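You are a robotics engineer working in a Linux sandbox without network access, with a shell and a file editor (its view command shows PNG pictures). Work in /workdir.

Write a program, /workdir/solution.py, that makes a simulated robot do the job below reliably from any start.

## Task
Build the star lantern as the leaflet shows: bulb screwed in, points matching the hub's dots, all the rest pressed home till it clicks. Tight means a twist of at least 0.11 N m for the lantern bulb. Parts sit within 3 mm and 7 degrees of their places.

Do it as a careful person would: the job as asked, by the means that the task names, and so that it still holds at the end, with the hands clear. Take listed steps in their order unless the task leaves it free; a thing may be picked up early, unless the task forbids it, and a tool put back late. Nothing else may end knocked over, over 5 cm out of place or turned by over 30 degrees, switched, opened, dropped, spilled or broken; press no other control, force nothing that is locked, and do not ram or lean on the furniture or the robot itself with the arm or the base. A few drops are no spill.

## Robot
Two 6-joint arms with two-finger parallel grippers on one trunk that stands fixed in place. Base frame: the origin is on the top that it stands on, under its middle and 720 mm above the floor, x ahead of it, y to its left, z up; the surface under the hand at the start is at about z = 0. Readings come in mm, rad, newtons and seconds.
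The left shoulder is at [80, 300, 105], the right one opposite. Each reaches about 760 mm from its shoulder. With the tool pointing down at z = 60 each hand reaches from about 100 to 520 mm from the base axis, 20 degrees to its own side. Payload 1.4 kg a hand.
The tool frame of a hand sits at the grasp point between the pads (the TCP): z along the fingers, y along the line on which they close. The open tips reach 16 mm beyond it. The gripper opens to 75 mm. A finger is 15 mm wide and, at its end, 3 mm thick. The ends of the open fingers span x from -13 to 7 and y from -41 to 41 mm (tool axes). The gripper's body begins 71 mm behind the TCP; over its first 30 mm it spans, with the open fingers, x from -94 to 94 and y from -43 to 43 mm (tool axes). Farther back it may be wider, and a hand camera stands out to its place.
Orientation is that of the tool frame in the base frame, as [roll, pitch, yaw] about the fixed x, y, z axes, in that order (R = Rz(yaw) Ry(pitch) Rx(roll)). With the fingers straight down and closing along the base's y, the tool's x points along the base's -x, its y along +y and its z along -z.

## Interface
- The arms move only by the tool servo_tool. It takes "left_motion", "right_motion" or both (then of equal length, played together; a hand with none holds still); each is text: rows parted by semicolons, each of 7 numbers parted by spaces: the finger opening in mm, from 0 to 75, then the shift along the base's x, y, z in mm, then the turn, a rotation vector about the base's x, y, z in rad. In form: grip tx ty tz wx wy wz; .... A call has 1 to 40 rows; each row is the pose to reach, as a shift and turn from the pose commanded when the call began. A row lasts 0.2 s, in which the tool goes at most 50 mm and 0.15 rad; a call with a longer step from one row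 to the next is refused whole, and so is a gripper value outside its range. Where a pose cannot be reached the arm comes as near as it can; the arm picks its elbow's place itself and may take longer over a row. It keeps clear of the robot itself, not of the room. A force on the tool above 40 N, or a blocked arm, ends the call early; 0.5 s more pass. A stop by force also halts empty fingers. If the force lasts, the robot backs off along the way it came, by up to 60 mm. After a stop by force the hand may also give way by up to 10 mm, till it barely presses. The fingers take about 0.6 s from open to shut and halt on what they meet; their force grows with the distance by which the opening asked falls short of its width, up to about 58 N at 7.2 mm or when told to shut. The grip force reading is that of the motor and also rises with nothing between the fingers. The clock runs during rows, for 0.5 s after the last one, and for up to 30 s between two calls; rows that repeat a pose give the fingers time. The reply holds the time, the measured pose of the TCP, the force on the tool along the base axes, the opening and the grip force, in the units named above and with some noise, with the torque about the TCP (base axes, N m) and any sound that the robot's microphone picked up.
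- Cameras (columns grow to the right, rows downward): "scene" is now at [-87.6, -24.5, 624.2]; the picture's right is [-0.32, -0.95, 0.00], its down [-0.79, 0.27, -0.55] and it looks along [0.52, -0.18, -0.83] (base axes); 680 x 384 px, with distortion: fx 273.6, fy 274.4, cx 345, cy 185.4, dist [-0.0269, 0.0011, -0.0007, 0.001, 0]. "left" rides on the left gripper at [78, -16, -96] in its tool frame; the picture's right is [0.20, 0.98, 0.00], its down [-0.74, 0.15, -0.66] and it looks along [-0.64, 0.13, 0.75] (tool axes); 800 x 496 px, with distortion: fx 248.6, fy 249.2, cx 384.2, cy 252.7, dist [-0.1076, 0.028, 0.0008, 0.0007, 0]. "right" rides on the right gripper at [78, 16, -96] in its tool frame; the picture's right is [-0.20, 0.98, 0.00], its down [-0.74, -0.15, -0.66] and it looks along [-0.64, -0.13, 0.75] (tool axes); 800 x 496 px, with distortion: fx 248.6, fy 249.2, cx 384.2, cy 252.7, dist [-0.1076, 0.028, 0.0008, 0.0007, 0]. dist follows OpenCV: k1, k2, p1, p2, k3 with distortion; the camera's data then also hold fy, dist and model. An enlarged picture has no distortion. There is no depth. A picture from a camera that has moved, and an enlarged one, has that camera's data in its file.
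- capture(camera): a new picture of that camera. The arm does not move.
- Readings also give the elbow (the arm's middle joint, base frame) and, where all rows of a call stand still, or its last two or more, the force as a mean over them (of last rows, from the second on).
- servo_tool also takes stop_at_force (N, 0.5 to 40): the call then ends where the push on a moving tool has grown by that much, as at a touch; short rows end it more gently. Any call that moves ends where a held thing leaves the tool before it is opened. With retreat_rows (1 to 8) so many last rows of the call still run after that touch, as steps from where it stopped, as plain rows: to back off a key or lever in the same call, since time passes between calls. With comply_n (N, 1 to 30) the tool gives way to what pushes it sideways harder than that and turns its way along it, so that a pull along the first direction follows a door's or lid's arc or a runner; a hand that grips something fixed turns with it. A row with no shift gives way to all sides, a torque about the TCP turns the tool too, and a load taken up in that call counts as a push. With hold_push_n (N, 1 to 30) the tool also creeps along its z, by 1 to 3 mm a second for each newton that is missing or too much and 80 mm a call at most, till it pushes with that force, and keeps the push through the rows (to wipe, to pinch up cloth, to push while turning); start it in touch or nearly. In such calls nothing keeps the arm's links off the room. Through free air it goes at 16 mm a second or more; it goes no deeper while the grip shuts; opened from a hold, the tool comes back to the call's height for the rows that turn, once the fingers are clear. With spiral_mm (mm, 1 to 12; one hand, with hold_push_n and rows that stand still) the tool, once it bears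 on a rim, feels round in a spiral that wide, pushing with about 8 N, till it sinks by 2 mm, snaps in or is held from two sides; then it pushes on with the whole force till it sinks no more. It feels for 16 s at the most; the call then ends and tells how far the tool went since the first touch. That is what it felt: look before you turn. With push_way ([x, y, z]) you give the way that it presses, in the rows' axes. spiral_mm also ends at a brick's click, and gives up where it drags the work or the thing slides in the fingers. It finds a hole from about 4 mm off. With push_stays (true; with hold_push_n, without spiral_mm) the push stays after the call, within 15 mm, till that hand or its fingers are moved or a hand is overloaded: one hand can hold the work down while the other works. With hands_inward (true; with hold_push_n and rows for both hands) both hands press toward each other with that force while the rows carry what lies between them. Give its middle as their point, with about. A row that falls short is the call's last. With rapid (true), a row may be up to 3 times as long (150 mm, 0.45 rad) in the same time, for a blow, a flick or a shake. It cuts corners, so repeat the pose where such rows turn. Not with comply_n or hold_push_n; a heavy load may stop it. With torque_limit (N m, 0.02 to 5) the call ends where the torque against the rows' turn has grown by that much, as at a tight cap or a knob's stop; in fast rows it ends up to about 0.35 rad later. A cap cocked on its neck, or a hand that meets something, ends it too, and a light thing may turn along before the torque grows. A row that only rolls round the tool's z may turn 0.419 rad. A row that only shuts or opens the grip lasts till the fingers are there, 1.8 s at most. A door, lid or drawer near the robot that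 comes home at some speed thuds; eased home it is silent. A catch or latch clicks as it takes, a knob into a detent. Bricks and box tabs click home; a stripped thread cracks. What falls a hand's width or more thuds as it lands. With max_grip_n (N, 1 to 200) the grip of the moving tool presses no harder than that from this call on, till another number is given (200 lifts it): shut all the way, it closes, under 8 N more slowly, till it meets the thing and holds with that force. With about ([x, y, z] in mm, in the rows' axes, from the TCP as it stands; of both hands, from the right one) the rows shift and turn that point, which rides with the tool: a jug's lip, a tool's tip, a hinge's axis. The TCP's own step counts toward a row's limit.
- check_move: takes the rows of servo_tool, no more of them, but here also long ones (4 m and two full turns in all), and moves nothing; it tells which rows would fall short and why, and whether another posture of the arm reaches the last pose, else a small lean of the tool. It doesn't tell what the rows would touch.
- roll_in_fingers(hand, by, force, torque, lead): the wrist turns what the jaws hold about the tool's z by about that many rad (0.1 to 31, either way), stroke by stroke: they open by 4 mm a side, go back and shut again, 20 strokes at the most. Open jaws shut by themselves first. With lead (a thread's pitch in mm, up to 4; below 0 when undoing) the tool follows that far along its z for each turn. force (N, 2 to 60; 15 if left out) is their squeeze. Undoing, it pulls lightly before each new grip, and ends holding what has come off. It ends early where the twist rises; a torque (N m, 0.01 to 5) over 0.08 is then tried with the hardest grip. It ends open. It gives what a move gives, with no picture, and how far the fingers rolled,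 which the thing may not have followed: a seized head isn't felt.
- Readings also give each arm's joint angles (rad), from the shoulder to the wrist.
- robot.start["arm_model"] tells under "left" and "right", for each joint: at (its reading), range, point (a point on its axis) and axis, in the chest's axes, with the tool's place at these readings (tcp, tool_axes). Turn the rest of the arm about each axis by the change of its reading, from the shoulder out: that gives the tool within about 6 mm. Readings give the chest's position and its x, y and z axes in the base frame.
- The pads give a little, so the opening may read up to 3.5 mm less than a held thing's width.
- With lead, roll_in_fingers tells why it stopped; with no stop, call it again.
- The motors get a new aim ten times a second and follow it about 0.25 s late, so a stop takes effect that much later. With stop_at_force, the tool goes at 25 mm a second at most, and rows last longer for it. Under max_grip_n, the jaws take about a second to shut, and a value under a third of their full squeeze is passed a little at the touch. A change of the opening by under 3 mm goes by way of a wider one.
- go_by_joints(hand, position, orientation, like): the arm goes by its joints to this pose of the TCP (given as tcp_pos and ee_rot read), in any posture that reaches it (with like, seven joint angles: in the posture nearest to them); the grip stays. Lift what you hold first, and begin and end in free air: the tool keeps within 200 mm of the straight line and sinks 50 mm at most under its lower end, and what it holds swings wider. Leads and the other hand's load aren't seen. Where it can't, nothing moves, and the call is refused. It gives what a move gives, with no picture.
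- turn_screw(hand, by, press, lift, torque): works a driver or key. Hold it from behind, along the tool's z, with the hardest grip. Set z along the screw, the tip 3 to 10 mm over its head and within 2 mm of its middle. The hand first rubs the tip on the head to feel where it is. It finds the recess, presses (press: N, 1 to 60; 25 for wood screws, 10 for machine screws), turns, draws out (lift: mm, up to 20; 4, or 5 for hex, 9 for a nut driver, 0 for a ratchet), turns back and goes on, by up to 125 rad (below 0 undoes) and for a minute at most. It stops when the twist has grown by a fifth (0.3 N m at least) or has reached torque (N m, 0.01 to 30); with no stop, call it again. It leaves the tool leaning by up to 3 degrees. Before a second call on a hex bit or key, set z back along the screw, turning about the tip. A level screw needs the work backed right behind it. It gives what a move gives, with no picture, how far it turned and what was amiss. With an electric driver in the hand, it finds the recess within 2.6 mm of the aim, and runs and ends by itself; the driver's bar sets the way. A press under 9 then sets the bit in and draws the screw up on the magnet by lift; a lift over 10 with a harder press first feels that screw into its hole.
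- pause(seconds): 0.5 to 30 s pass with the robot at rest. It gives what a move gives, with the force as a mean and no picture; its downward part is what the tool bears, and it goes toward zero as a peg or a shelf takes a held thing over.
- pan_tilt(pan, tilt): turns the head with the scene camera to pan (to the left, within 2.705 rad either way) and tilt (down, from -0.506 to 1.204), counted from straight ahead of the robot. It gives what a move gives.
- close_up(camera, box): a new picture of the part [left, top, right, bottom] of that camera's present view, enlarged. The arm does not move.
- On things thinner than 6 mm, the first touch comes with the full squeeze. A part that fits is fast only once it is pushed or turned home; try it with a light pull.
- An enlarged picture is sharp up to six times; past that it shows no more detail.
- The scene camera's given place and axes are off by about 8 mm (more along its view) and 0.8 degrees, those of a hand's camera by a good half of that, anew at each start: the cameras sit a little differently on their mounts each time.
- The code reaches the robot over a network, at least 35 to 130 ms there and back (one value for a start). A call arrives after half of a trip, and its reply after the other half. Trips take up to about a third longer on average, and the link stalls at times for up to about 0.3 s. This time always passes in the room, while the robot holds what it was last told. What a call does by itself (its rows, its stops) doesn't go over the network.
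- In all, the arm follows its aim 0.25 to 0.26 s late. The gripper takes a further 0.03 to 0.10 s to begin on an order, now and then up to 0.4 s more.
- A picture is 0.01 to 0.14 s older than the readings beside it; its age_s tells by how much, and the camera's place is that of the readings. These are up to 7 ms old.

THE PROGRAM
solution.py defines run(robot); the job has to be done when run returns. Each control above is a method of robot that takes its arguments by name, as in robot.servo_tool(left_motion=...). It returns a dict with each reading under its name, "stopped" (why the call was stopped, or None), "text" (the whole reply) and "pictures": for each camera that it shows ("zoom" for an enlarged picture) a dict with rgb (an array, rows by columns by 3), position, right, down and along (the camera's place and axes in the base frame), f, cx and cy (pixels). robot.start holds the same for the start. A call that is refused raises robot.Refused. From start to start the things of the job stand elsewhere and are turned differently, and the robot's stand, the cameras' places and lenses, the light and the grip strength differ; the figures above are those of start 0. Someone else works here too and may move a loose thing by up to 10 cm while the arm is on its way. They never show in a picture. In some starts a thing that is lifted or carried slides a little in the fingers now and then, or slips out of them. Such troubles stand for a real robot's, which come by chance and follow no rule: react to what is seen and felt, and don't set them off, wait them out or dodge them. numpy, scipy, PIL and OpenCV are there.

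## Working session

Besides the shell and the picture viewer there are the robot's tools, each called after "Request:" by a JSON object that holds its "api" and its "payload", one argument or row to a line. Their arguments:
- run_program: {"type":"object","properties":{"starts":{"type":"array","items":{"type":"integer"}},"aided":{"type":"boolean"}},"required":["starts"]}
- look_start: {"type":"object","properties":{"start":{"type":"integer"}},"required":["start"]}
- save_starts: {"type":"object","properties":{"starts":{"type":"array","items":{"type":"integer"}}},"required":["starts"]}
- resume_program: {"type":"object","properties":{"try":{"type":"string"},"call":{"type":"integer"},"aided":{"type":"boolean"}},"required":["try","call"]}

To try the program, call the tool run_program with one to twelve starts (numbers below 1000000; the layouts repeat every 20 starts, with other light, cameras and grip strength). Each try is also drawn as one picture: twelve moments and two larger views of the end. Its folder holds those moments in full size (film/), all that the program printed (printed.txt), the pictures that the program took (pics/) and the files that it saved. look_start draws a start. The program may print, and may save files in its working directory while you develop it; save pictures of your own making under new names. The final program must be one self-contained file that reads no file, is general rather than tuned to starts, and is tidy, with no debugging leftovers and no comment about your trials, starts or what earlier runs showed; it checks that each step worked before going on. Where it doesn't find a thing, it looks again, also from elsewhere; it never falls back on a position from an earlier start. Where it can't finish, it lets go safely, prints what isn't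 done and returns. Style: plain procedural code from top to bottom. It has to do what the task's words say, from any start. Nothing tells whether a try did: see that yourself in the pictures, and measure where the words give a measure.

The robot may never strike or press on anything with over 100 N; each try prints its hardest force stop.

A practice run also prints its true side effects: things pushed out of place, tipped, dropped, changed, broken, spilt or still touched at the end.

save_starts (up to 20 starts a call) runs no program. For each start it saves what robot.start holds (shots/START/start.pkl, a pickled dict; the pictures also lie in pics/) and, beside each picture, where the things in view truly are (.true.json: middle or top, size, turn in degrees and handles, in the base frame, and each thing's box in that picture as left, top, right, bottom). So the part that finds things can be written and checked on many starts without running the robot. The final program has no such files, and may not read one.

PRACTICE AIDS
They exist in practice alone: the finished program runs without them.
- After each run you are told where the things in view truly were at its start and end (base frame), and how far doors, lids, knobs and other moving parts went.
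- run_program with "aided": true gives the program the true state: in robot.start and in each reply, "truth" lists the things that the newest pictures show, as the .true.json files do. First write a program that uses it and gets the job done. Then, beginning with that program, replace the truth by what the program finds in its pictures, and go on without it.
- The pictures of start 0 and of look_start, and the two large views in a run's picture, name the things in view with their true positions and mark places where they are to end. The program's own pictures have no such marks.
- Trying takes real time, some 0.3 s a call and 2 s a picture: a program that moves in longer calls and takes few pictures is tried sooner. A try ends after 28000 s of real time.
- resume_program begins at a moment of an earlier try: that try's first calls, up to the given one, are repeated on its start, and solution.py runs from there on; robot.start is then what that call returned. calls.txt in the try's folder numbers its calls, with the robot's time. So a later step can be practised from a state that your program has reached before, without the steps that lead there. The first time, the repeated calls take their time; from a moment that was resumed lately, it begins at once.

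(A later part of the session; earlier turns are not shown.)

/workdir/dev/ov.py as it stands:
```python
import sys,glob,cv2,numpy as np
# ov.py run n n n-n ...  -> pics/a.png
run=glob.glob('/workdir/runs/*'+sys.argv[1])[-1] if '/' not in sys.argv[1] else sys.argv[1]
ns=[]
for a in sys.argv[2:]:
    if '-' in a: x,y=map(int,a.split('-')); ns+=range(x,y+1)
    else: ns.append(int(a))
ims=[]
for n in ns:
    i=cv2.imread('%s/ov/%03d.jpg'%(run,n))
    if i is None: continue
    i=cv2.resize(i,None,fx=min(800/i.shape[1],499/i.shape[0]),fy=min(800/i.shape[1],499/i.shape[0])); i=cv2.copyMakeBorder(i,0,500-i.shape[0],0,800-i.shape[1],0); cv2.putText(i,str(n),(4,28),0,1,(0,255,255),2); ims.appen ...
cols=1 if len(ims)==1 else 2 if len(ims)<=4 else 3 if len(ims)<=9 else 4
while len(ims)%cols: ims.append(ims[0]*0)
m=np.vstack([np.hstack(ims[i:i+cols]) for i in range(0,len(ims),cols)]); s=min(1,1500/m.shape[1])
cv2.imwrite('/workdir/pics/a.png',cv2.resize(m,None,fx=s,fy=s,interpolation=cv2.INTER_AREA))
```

```bash
cd /workdir; for r in 012_start4 012_start18 012_start0; do echo == $r; grep -v "recognise\|moved, off\|fingers \|hub " runs/$r/log.txt | cut -d']' -f2- | cut -c1-130 | grep -v "hover \[.*XX" | head -100 | awk '{printf "%s\n",$0}' | grep -v "slid \|strai" ; done; cat runs/012_start5/log.txt | tail -12
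```

```text
== 012_start4
 PLAN battery right (12, 0, 0) 0 0.0
 seen from above battery [-1.4 -0.7 -0.3] [-0.5  0.6  0.7]
 approach 17 quality 0.81 off [-0.6 -0.1 -1.9]
 approach 0 quality 0.75 off [-1.1 -0.3 -1.1]
 gripped battery 10.9 28.7
 held battery 0.79 [-1.1 -0.5 -0.1] [-0.8  0.2  0. ]
 CHECKPOINT hover real 61
 TRIAL tilt 0 err [0. 0. 0.] way [1.   0.01 0.  ]
    hover [0.32 0.27 2.9 ] [-0.  -0.1  0. ] [4.7, 3.8, -0.2]
    touch [ 0.56  0.17 -2.68] [-0.  -0.3  0. ] [2.1, 0.8, 2.5]
    END   [ 0.69 -0.1  -3.65] [-0.1 -0.3  0. ] [-0.7, 0.8, 4.2]
 TRIAL tilt 0 err [-0. -0.  0.] way [ 1. -0.  0.]
    hover [-0.27 -0.59  1.66] [ 0.   0.2 -0. ] [-1.1, 0.1, -1.8]
    touch [-0.42 -0.31 -4.05] [-0.4  0.2  0. ] [0.1, 0.2, 1.7]
    END   [ 0.78 -0.08 -2.39] [-0.1  0.1  0. ] [3.4, 3.7, 2.0]
 TRIAL tilt 0 err [0.71 0.42 0.  ] way [1. 0. 0.]
    hover [0.88 0.64 2.38] [-0.3  0.   0. ] [2.5, 2.1, 0.3]
    touch [ 0.98  0.17 -1.86] [ 0.1  0.1 -0. ] [4.3, 4.0, 2.3]
    END   [ 0.78 -0.06 -3.38] [-0. -0.  0.] [4.1, 4.4, 3.7]
 TRIAL tilt 0 err [ 0.89 -0.73  0.  ] way [1. 0. 0.]
    hover [ 0.82 -0.18  1.47] [-0.2 -0.1  0. ] [-2.5, -0.9, 1.3]
    touch [ 2.44 -0.78 -1.45] [-0.  -0.2  0. ] [0.0, 1.1, 2.7]
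    END   [ 2.28 -1.38 -0.53] [ 0.1 -0.2  0. ] [0.8, 1.4, 6.4]
 TRIAL tilt 12 err [-0.45  0.11  0.  ] way [1. 0. 0.]
    hover [-2.5  -0.22  3.64] [ 0.1 12.  -0. ] [0.0, 1.5, 1.2]
    touch [-3.4   0.37 -1.34] [ 0.1 12.1 -0. ] [-0.7, 0.4, 2.7]
    END   [ 0.39  0.   -3.38] [ 0.4 -0.2  0. ] [5.0, 2.9, 3.4]
 TRIAL tilt 12 err [0.13 0.37 0.  ] way [1. 0. 0.]
    hover [-2.24  0.88  3.54] [ 0. 12. -0.] [0.1, -1.2, -0.3]
    touch [ 0.35 -0.04 -0.22] [ 0.3 11.6 -0. ] [3.5, 1.7, -0.3]
    END   [ 0.34  0.01 -3.41] [ 0.3  0.1 -0. ] [5.0, 2.3, 3.6]
 TRIAL tilt 12 err [-0.19  0.49  0.  ] way [1. 0. 0.]
    hover [-2.32  0.64  5.31] [ 0.  11.9 -0. ] [3.6, 3.1, 0.8]
    touch [-2.6   0.32 -1.56] [ 0.1 12.1 -0. ] [0.2, 0.0, 2.6]
    END   [-0.06  0.03 -3.42] [ 0.5  0.1 -0. ] [-1.9, -1.7, -0.2]
 TRIAL tilt 12 err [ 0.84 -0.32  0.  ] way [1.   0.01 0.  ]
    hover [-1.61 -0.24  3.11] [-0.1 12.1  0. ] [4.8, 3.6, 0.0]
    touch [-2.24 -0.17 -0.6 ] [-0.1 12.   0. ] [5.6, 3.7, 2.7]
    END   [-0.18  0.03 -3.51] [ 0.6  0.2 -0. ] [3.1, 1.7, 3.3]
 TRIAL tilt 24 err [ 0.99 -0.82  0.  ] way [1. 0. 0.]
    hover [40.59 25.99 -1.09] [ 6.9 12.6 -0. ] [-21.2, -10.3, 2.2]
 TEXT None right hand out of reach, approached as far as the arm can: row 2 (row 2: joint 4 at its end (1 is at the shoulder); sho
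    touch [35.57 25.77 -1.52] [ 7.4 14.1 -0. ] [-1.9, -1.1, 9.4]
    END   [30.15 22.79 -8.09] [ 5.8 -5.   0. ] [-3.8, -1.2, 2.5]
 TRIAL tilt 24 err [-0.03  0.91  0.  ] way [ 1.    0.05 -0.  ]
    hover [48.82 28.65 -5.81] [ 5.6 12.  -0. ] [8.1, 2.6, 4.1]
 TEXT None right hand out of reach, approached as far as the arm can: row 2 (row 2: joint 4 at its end (1 is at the shoulder); sho
    touch [47.39 27.65 -5.91] [ 6.4 11.8 -0. ] [13.3, 5.7, 5.9]
    END   [48.78 21.   -2.27] [  4.9 -10.9   0. ] [1.5, -0.9, 0.2]
 TRIAL tilt 24 err [ 0.04 -0.87  0.  ] way [ 1.  0. -0.]
    hover [25.38 15.12 -6.1 ] [ 4.2 16.9 -0. ] [-5.5, -2.9, -1.0]
 TEXT None right hand out of reach, approached as far as the arm can: row 2 (row 2: joint 4 at its end (1 is at the shoulder); sho
    touch [22.56 13.55 -6.54] [ 4.3 17.9 -0. ] [7.4, 3.4, 3.2]
    END   [21.52  9.93 -3.48] [ 3.3 -5.3  0. ] [0.5, -0.6, 0.8]
 TRIAL tilt 24 err [-0.01 -0.13  0.  ] way [ 1.    0.03 -0.  ]
    hover [25.92 17.87 -7.22] [ 4.  16.7 -0. ] [-4.5, -1.2, 2.7]
 TEXT None right hand out of reach, approached as far as the arm can: row 2 (row 2: joint 4 at its end (1 is at the shoulder); sho
    touch [23.36 16.06 -7.47] [ 3.6 17.4 -0. ] [5.9, 3.6, 4.3]
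    END   [21.94 10.05 -8.67] [ 3.  -5.4  0. ] [-3.7, -2.3, 0.0]
 held battery 0.26 [-1.5 -1.3  1.3] [0.3 3.1 0. ]
 END real 375
== 012_start18
 no way right None True
 PLAN battery right (12, 0, 0) 0 0.0
 seen from above battery [0.6 4.3 0.6] [-0.1  0.2 -0.3]
 approach 17 quality 0.74 off [0.9 0.3 0.4]
 approach 0 quality 0.71 off [-1.2 -0.4  0.1]
 gripped battery 10.9 26.9
 held battery 0.76 [-1.  -0.6 -1.3] [ 0.2 -0.   0. ]
 CHECKPOINT hover real 62
 TRIAL tilt 0 err [-0.  0.  0.] way [1.   0.01 0.  ]
    hover [-0.29 -2.31  1.39] [-0.4  0.1  0. ] [4.3, 0.6, 0.4]
    touch [ 0.39 -0.12 -1.54] [-0.2 -0.2  0. ] [1.2, -1.0, 1.6]
    END   [ 0.47 -0.12 -2.96] [-0.2 -0.3  0. ] [-0.7, -0.1, 3.8]
 TRIAL tilt 0 err [-0. -0.  0.] way [ 1.    0.01 -0.  ]
    hover [-0.51 -0.05  2.64] [-0.1  0.1  0. ] [-2.9, 0.6, -3.9]
    touch [ 1.04 -0.09 -1.65] [ 0.  -0.4  0. ] [0.7, 1.0, 3.3]
    END   [ 0.45 -0.15 -3.33] [-0.  -0.3  0. ] [0.1, -1.2, 2.7]
 TRIAL tilt 0 err [ 0.2  -0.34  0.  ] way [ 1.  0. -0.]
    hover [-2.08  0.43  1.64] [-0.   0.4  0. ] [2.5, 0.1, 1.1]
    touch [-1.25 -1.11 -0.6 ] [-0.   0.6  0. ] [0.6, 0.4, 4.5]
    END   [-2.05 -0.35 -0.31] [ 0.   0.4 -0. ] [3.4, 0.1, 2.8]
 TRIAL tilt 0 err [-0.47 -0.72  0.  ] way [1.   0.02 0.  ]
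    hover [-1.12  0.45  1.44] [-0.   0.3  0. ] [4.6, -0.8, -1.6]
    touch [ 0.19 -0.59 -0.45] [ 0.2 -0.2  0. ] [2.0, 1.3, 0.2]
    END   [ 0.4  -0.18 -3.66] [ 0.2 -0.5  0. ] [1.0, 0.9, 4.6]
 TRIAL tilt 12 err [-0.24 -0.74  0.  ] way [ 1.    0.01 -0.  ]
    hover [-3.52 -1.24  3.4 ] [-0.3 12.2  0. ] [-0.7, -0.9, -0.3]
    touch [-2.04 -0.72 -0.6 ] [-0.2 11.8  0. ] [2.2, 0.4, 2.9]
    END   [ 5.14 -1.86 -0.19] [-2.4 -0.4  0. ] [0.5, -1.3, 3.0]
 TRIAL tilt 12 err [-0.76  0.12  0.  ] way [ 1. -0.  0.]
    hover [-3.63  0.32  2.71] [ 0.1 12.3 -0. ] [-1.7, 0.1, 2.3]
    touch [-1.4  -0.15 -1.1 ] [ 0.3 11.7 -0. ] [1.7, 0.7, 3.1]
    END   [ 0.37 -0.23 -2.77] [ 0.1 -0.   0. ] [1.4, -0.5, 4.5]
 TRIAL tilt 12 err [0.33 0.28 0.  ] way [1.   0.01 0.  ]
    hover [-1.87 -0.01  3.34] [-0.2 12.1  0. ] [-0.3, 0.3, 1.6]
    touch [ 0.3   0.13 -1.28] [ 0.  11.6 -0. ] [-0.8, -0.3, 2.1]
    END   [ 0.34 -0.25 -2.38] [ 0.2 -0.2  0. ] [4.2, 1.1, 2.2]
 TRIAL tilt 12 err [ 0.39 -0.83  0.  ] way [ 1.    0.01 -0.  ]
    hover [-2.2 -1.4  4.1] [-0.1 12.3  0. ] [-1.9, 0.8, 1.1]
    touch [-1.61 -0.   -1.06] [-0.1 11.9  0. ] [2.3, 0.0, 3.0]
    END   [ 0.16 -0.24 -2.79] [ 0.3 -0.4  0. ] [2.7, 1.0, 2.2]
 TRIAL tilt 24 err [0.14 0.18 0.  ] way [ 1.   -0.01 -0.  ]
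    hover [13.39  2.04 -4.23] [ 0.8 20.3 -0. ] [1.3, 0.9, 1.9]
 TEXT None right hand out of reach, approached as far as the arm can: row 3 (row 3: joint 4 at its end (1 is at the shoulder); sho
    touch [11.79  1.97 -5.55] [ 0.8 20.6 -0. ] [4.8, 2.3, 2.8]
    END   [14.86  0.53 -4.03] [ 0.1 -3.5  0. ] [1.9, 0.2, 2.1]
 TRIAL tilt 24 err [-0.22 -0.98  0.  ] way [ 1.    0.01 -0.  ]
    hover [14.58  3.3  -4.85] [ 1. 20. -0.] [-9.8, 1.2, -1.3]
 TEXT None right hand out of reach, approached as far as the arm can: row 3 (row 3: joint 4 at its end (1 is at the shoulder); sho
    touch [11.68  2.13 -5.72] [ 0.7 20.5 -0. ] [5.4, 1.5, 3.4]
    END   [14.8   0.27 -3.  ] [ 0.5 -3.6  0. ] [1.1, -0.3, 1.3]
 TRIAL tilt 24 err [ 0.58 -0.5   0.  ] way [ 1.    0.01 -0.  ]
    hover [14.93  3.04 -4.2 ] [ 0.7 19.7 -0. ] [3.7, 1.8, 2.4]
 TEXT None right hand out of reach, approached as far as the arm can: row 3 (row 3: joint 4 at its end (1 is at the shoulder); sho
    touch [11.59  2.02 -5.66] [ 0.7 20.4 -0. ] [5.5, 1.2, 2.6]
    END   [14.87  0.27 -3.53] [ 0.6 -3.4  0. ] [-0.8, -0.5, 1.2]
 TRIAL tilt 24 err [-0.22  0.1   0.  ] way [ 1.    0.02 -0.  ]
    hover [14.9   3.36 -3.68] [ 0.9 19.8 -0. ] [-9.1, -0.2, -0.5]
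 TEXT None right hand out of reach, approached as far as the arm can: row 3 (row 3: joint 4 at its end (1 is at the shoulder); sho
    touch [11.64  2.52 -5.25] [ 0.6 20.5 -0. ] [4.3, 1.2, 2.9]
    END   [14.92  0.29 -4.02] [ 0.6 -3.4  0. ] [-1.1, -0.8, 0.1]
 held battery 0.62 [-1.7 -0.8 -0.4] [-0.3 -0.7  0. ]
 END real 407
== 012_start0
 PLAN battery right (12, 0, 0) 0 0.0
 seen from above battery [-1.4 -5.9  0.5] [-0.6  0.3  0.1]
 approach 17 quality 0.80 off [-1.2 -3.1 -0. ]
 approach 0 quality 0.73 off [ 1.7 -1.  -0.3]
 gripped battery 11.0 28.2
 held battery 0.78 [-0.3 -0.3  0.3] [-0.8  0.1  0. ]
 CHECKPOINT hover real 62
 TRIAL tilt 0 err [-0. -0.  0.] way [ 1.   -0.03  0.  ]
    hover [-0.66 -0.32  2.65] [ 0.  -0.1  0. ] [7.3, 3.2, 1.6]
    touch [-0.    0.44 -2.12] [ 0.1 -0.3  0. ] [-1.8, -0.5, 2.3]
    END   [ 0.24  0.05 -2.15] [-0.  -0.4  0. ] [-2.8, -0.5, 2.9]
 TRIAL tilt 0 err [0. 0. 0.] way [ 1.   -0.02 -0.  ]
    hover [-0.95  0.47  1.57] [-0.1  0.   0. ] [-3.9, -1.9, -0.5]
    touch [ 0.78 -0.68 -2.13] [ 0.1 -0.2  0. ] [1.2, 1.8, 3.8]
    END   [ 0.24  0.1  -2.8 ] [ 0.  -0.3  0. ] [1.5, 0.7, 5.5]
 TRIAL tilt 0 err [-0.39  0.43  0.  ] way [ 1.   -0.03 -0.  ]
    hover [ 0.34 -1.57  2.23] [-0.   0.1  0. ] [3.6, 1.1, 1.0]
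    touch [ 0.44 -0.31 -0.11] [-0.1  0.1  0. ] [1.7, -0.1, 2.8]
    END   [-0.24 -1.86  0.26] [-0.2 -0.2  0. ] [4.9, 2.9, 3.8]
 TRIAL tilt 0 err [-0.35 -0.86  0.  ] way [ 1.   -0.04 -0.  ]
    hover [ 1.61 -2.66  4.64] [-0.2 -0.5  0. ] [0.1, -0.7, -0.8]
    touch [-0.52 -2.31 -2.28] [-0.2 -0.2  0. ] [-0.5, -0.1, 2.0]
    END   [-1.04 -2.41  0.22] [-1.8 -0.8  0. ] [-1.3, -0.3, 2.5]
 TRIAL tilt 12 err [0.2  0.14 0.  ] way [ 1.   -0.02 -0.  ]
    hover [-2.28 -0.08  4.49] [-0.  11.9  0. ] [0.8, 1.7, 1.9]
    touch [-2.33 -0.6  -0.21] [ 0.1 11.9 -0. ] [1.7, 2.1, 3.5]
    END   [ 0.06  0.18 -3.44] [ 0.7  0.3 -0. ] [1.7, 1.2, 4.7]
 TRIAL tilt 12 err [ 0.78 -0.66  0.  ] way [ 1.   -0.02  0.  ]
    hover [-3.03 -0.16  2.82] [ 0.1 12.5 -0. ] [10.5, 5.1, 1.4]
    touch [-1.66 -0.46 -0.32] [ 0.1 12.1 -0. ] [5.6, 2.5, 2.2]
    END   [ 0.07  0.2  -3.9 ] [ 0.5  0.3 -0. ] [3.2, 1.1, 5.3]
 TRIAL tilt 12 err [ 0.61 -0.97  0.  ] way [ 1.   -0.03  0.  ]
    hover [-1.94 -1.46  3.83] [ 0.1 12.  -0. ] [1.9, 1.8, 2.1]
    touch [-2.24 -2.1  -1.79] [-0.  12.1  0. ] [-0.2, 1.6, 1.2]
    END   [ 0.1   0.21 -2.39] [ 0.4  0.8 -0. ] [3.1, 1.8, 0.3]
 TRIAL tilt 12 err [-0.57 -0.83  0.  ] way [ 1.   -0.03  0.  ]
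    hover [-4.4  -2.03  1.97] [ 0.1 12.3 -0. ] [0.1, 1.2, -0.9]
    touch [-4.4  -0.19  0.07] [-0.  12.3  0. ] [0.2, 0.2, 3.2]
    END   [ 0.03  0.2  -2.47] [ 1.1  0.  -0. ] [4.7, 0.8, 2.8]
 TRIAL tilt 24 err [-0.65  0.18  0.  ] way [ 1.   -0.03 -0.  ]
 TEXT None right hand out of reach, approached as far as the arm can: row 4 (row 4: joint 4 at its end (1 is at the shoulder); sho
    hover [74.92 36.27 -3.08] [ 9.7  5.1 -0. ] [9.2, 4.2, 5.3]
 TEXT None right hand out of reach, approached as far as the arm can: row 1 (row 1: joint 4 at its end (1 is at the shoulder); sho
    touch [ 54.35  32.89 -12.53] [ 8.8  9.5 -0. ] [-9.4, -3.1, -1.0]
    END   [36.51 12.64 -3.  ] [ 4.3 -9.5  0. ] [0.7, -0.1, 0.5]
 TRIAL tilt 24 err [-0.74 -0.55  0.  ] way [ 1.    0.02 -0.  ]
    hover [ 59.95  28.34 -12.31] [ 6.5  8.4 -0. ] [5.6, 2.9, 2.7]
 TEXT None right hand out of reach, approached as far as the arm can: row 1 (row 1: joint 4 at its end (1 is at the shoulder); sho
    touch [ 59.85  28.43 -12.41] [ 6.5  8.4 -0. ] [5.6, 2.9, 2.1]
    END   [29.2  11.31  0.61] [ 3.1 -9.2  0. ] [-4.1, -1.9, -0.9]
 TRIAL tilt 24 err [0.86 0.29 0.  ] way [ 1.   -0.02 -0.  ]
 TEXT None right hand out of reach, approached as far as the arm can: row 11 (row 11: joint 4 at its end (1 is at the shoulder); s
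    hover [ 56.73  23.61 -12.08] [ 6.7  9.1 -0. ] [6.2, 1.3, 1.2]
 TEXT None right hand out of reach, approached as far as the arm can: row 1 (row 1: joint 4 at its end (1 is at the shoulder); sho
    touch [ 53.88  23.02 -11.57] [ 6.7  9.2 -0. ] [15.8, 4.7, 4.9]
    END   [55.05 18.2   1.22] [  4.8 -13.6   0. ] [2.0, -2.4, 0.1]
 TRIAL tilt 24 err [-0.74 -0.34  0.  ] way [ 1.   -0.06 -0.  ]
 TEXT None right hand out of reach, approached as far as the arm can: row 5 (row 5: joint 4 at its end (1 is at the shoulder); sho
    hover [54.36 22.85 -9.7 ] [ 7.3  9.4 -0. ] [4.2, 2.2, -1.0]
 TEXT None right hand out of reach, approached as far as the arm can: row 1 (row 1: joint 4 at its end (1 is at the shoulder); sho
    touch [53.94 23.24 -9.86] [ 7.4  9.2 -0. ] [11.2, 4.3, 1.7]
    END   [22.94 10.    3.14] [ 4.1 -7.7  0. ] [2.0, 0.7, 1.4]
 held battery 0.39 [ 0. -0.  0.] [0. 0. 0.]
 END real 387
[3 1s p2] recognise hub score 0.81 0.81 quality 0.65 [ 388.6 -190.3   19.1]
[8 10s p4] fingers right 0.87 [-3.1 -1.8 -1.4] [-0.11  0.11  0.19]
[9 10s p5] hub right 0.61 [-0.5 -1.7  4.3] [ 0.5 -2.8  0.1]
[11 13s p6] fingers right 0.70 [-3.6 -1.3 -0.5] [0.13 0.26 0.12]
[12 13s p7] hub right 0.58 [ 0.3  0.4 -1.5] [-0.1 -0.5  0.1]
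[14 18s p8] hub right 0.70 [ 0.1 -2.  -0.3] [ 0.6 -0.1 -0.4]
[16 20s p9] hub right 0.56 [-2.1  0.2 -0.5] [0.  0.4 0.1]
[29 35s p15] NOT FETCHED battery
[29 35s p15] END real 47
```

```bash
cd /workdir; for r in 012_start4 012_start18 012_start0; do echo == $r; grep -v "recognise\|moved, off\|fingers \|hub " runs/$r/log.txt | cut -d']' -f2- | cut -c1-70 | awk '/TRIAL tilt 12/{f=1} /TRIAL tilt 24/{f=0} f' | grep -v "hover\|TRIAL" | paste - - - - | sed 's/  */ /g; s/\] \[[-0-9.]*, [-0-9., ]*\]*//g' ; done; grep "moved, off" runs/012_start18/log.txt | cut -c1-90 | head -24; python3 dev/ov.py 012_start18 21-26
```

```text
== 012_start4
 touch [-3.4 0.37 -1.34] [ 0.1 12.1 -0. 	 slid [ 2.66 0.14 -3.12] [-0.1 11.6 0. 	 strai [ 2.47 1.97 -3.71] [ 0.4 -0.2 0. 	 END [ 0.39 0. -3.38] [ 0.4 -0.2 0. 
 touch [ 0.35 -0.04 -0.22] [ 0.3 11.6 -0. 	 slid [ 2.61 0.58 -1.92] [-0.2 11.6 0. 	 strai [ 2.44 1.36 -3.41] [ 0.2 -0. 0. 	 END [ 0.34 0.01 -3.41] [ 0.3 0.1 -0. 
 touch [-2.6 0.32 -1.56] [ 0.1 12.1 -0. 	 slid [ 1.81 0.18 -2.85] [ 0. 11.8 -0. 	 strai [ 1.9 1.95 -3.83] [ 0.3 0. -0. 	 END [-0.06 0.03 -3.42] [ 0.5 0.1 -0. 
 touch [-2.24 -0.17 -0.6 ] [-0.1 12. 0. 	 slid [ 2.61 0.08 -1.81] [ 0.1 11.7 -0. 	 strai [ 2.45 1.69 -3.63] [ 0.6 -0.2 0. 	 END [-0.18 0.03 -3.51] [ 0.6 0.2 -0. 
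== 012_start18
 touch [-2.04 -0.72 -0.6 ] [-0.2 11.8 0. 	 slid [ 4.47 -1.51 -3.46] [-0. 11.1 0. 	 strai [ 9.13 -0.72 -3.74] [ 0.1 -2.2 0. 	 END [ 5.14 -1.86 -0.19] [-2.4 -0.4 0. 
 touch [-1.4 -0.15 -1.1 ] [ 0.3 11.7 -0. 	 slid [ 2.68 1.25 -2.34] [ 0.2 11.8 -0. 	 strai [ 2.42 0.57 -2.64] [ 0.3 -0.6 0. 	 END [ 0.37 -0.23 -2.77] [ 0.1 -0. 0. 
 touch [ 0.3 0.13 -1.28] [ 0. 11.6 -0. 	 slid [ 2.74 0.2 -2.45] [ 0.2 11.8 -0. 	 strai [ 2.69 0.85 -2.7 ] [ 0.3 -0.2 0. 	 END [ 0.34 -0.25 -2.38] [ 0.2 -0.2 0. 
 touch [-1.61 -0. -1.06] [-0.1 11.9 0. 	 slid [ 3.29 -0.32 -2.45] [ 0.3 11.6 -0. 	 strai [ 3.21 0.68 -2.98] [ 0.1 -0. 0. 	 END [ 0.16 -0.24 -2.79] [ 0.3 -0.4 0. 
== 012_start0
 touch [-2.33 -0.6 -0.21] [ 0.1 11.9 -0. 	 slid [ 1.7 -0.44 -2.1 ] [ 0.1 11.8 -0. 	 strai [ 1.93 1.62 -2.23] [ 1. -0. 0.	 END [ 0.06 0.18 -3.44] [ 0.7 0.3 -0. 
 touch [-1.66 -0.46 -0.32] [ 0.1 12.1 -0. 	 slid [ 1.22 -0.74 -1.35] [-0.3 12.3 0. 	 strai [ 0.24 1.06 -1.72] [ 0.5 0.1 -0. 	 END [ 0.07 0.2 -3.9 ] [ 0.5 0.3 -0. 
 touch [-2.24 -2.1 -1.79] [-0. 12.1 0. 	 slid [-0.29 -1.86 -2.68] [ 0. 12.8 -0. 	 strai [-0.74 -0.15 -2.89] [ 0.3 0.7 -0. 	 END [ 0.1 0.21 -2.39] [ 0.4 0.8 -0. 
 touch [-4.4 -0.19 0.07] [-0. 12.3 0. 	 slid [ 3.47 0.31 -1.67] [ 0.4 11.4 -0. 	 strai [ 2.61 2.13 -1.57] [ 0.8 -0.2 0. 	 END [ 0.03 0.2 -2.47] [ 1.1 0. -0. 
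[29 34s p15] moved, off by [ 1.3 -0.2  0.5] [-0.3 -0.3  0.2]
[31 35s p16] moved, off by [-0.9  0.   0. ] [-0.1  0.  -0.2]
[38 41s p19] moved, off by [ 0.5 -0.5  0.6] [-0.1  0.1 -0.1]
[41 43s p20] moved, off by [-0.2 -2.1 -1.1] [-0.4  0.1 -0.3]
[46 48s p21] moved, off by [ 0.5 -0.1  0.4] [-0.1 -0.2  0.1]
[49 51s p22] moved, off by [-0.4 -0.   0.1] [-0.1  0.1  0. ]
[54 56s p23] moved, off by [-0.1  0.6  0.2] [-0.  -0.1  0.1]
[57 58s p24] moved, off by [-2.   0.8 -0.9] [-0.1  0.4  0.1]
[62 64s p25] moved, off by [ 0.4 -0.2  1.1] [ 0.1 -0.1 -0. ]
[65 66s p26] moved, off by [-0.5  1.2 -1.1] [-0.   0.3  0.2]
[70 72s p27] moved, off by [0.5 1.1 0.1] [-0.1 -0.2  0.1]
[73 74s p28] moved, off by [-0.5  0.2 -0.2] [-0.   0.2  0. ]
[80 84s p29] moved, off by [-0.5 -0.5  0. ] [-0.2 -0.1 -0.2]
[83 86s p30] moved, off by [-0.3  0.2 -1. ] [0.  0.3 0.2]
[90 97s p31] moved, off by [ 0.   1.3 -0.3] [ 0.  -0.   0.3]
[93 99s p32] moved, off by [ 0.3 -0.1 -0.4] [-0.2  0.1  0.1]
[100 109s p33] moved, off by [-0.1 -0.1  1. ] [ 0.1 -0.1 -0. ]
[102 111s p34] moved, off by [-0.  -0.5  0.3] [-0.2  0.3 -0.2]
[109 122s p35] moved, off by [14.   2.  -8.8] [ 0.4 -3.7 -0.1]
[111 123s p36] moved, off by [13.3  1.8 -8.5] [ 0.4 -3.6 -0. ]
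[118 135s p37] moved, off by [ 16.9   4.1 -10.2] [ 0.5 -5.4  0.4]
[120 137s p38] moved, off by [14.7  3.9 -9.1] [ 1.  -4.  -0.1]
[127 149s p39] moved, off by [17.3  4.8 -9.2] [ 0.5 -5.5 -0.3]
[129 151s p40] moved, off by [14.1  3.3 -8.4] [ 0.8 -4.2  0.1]
```

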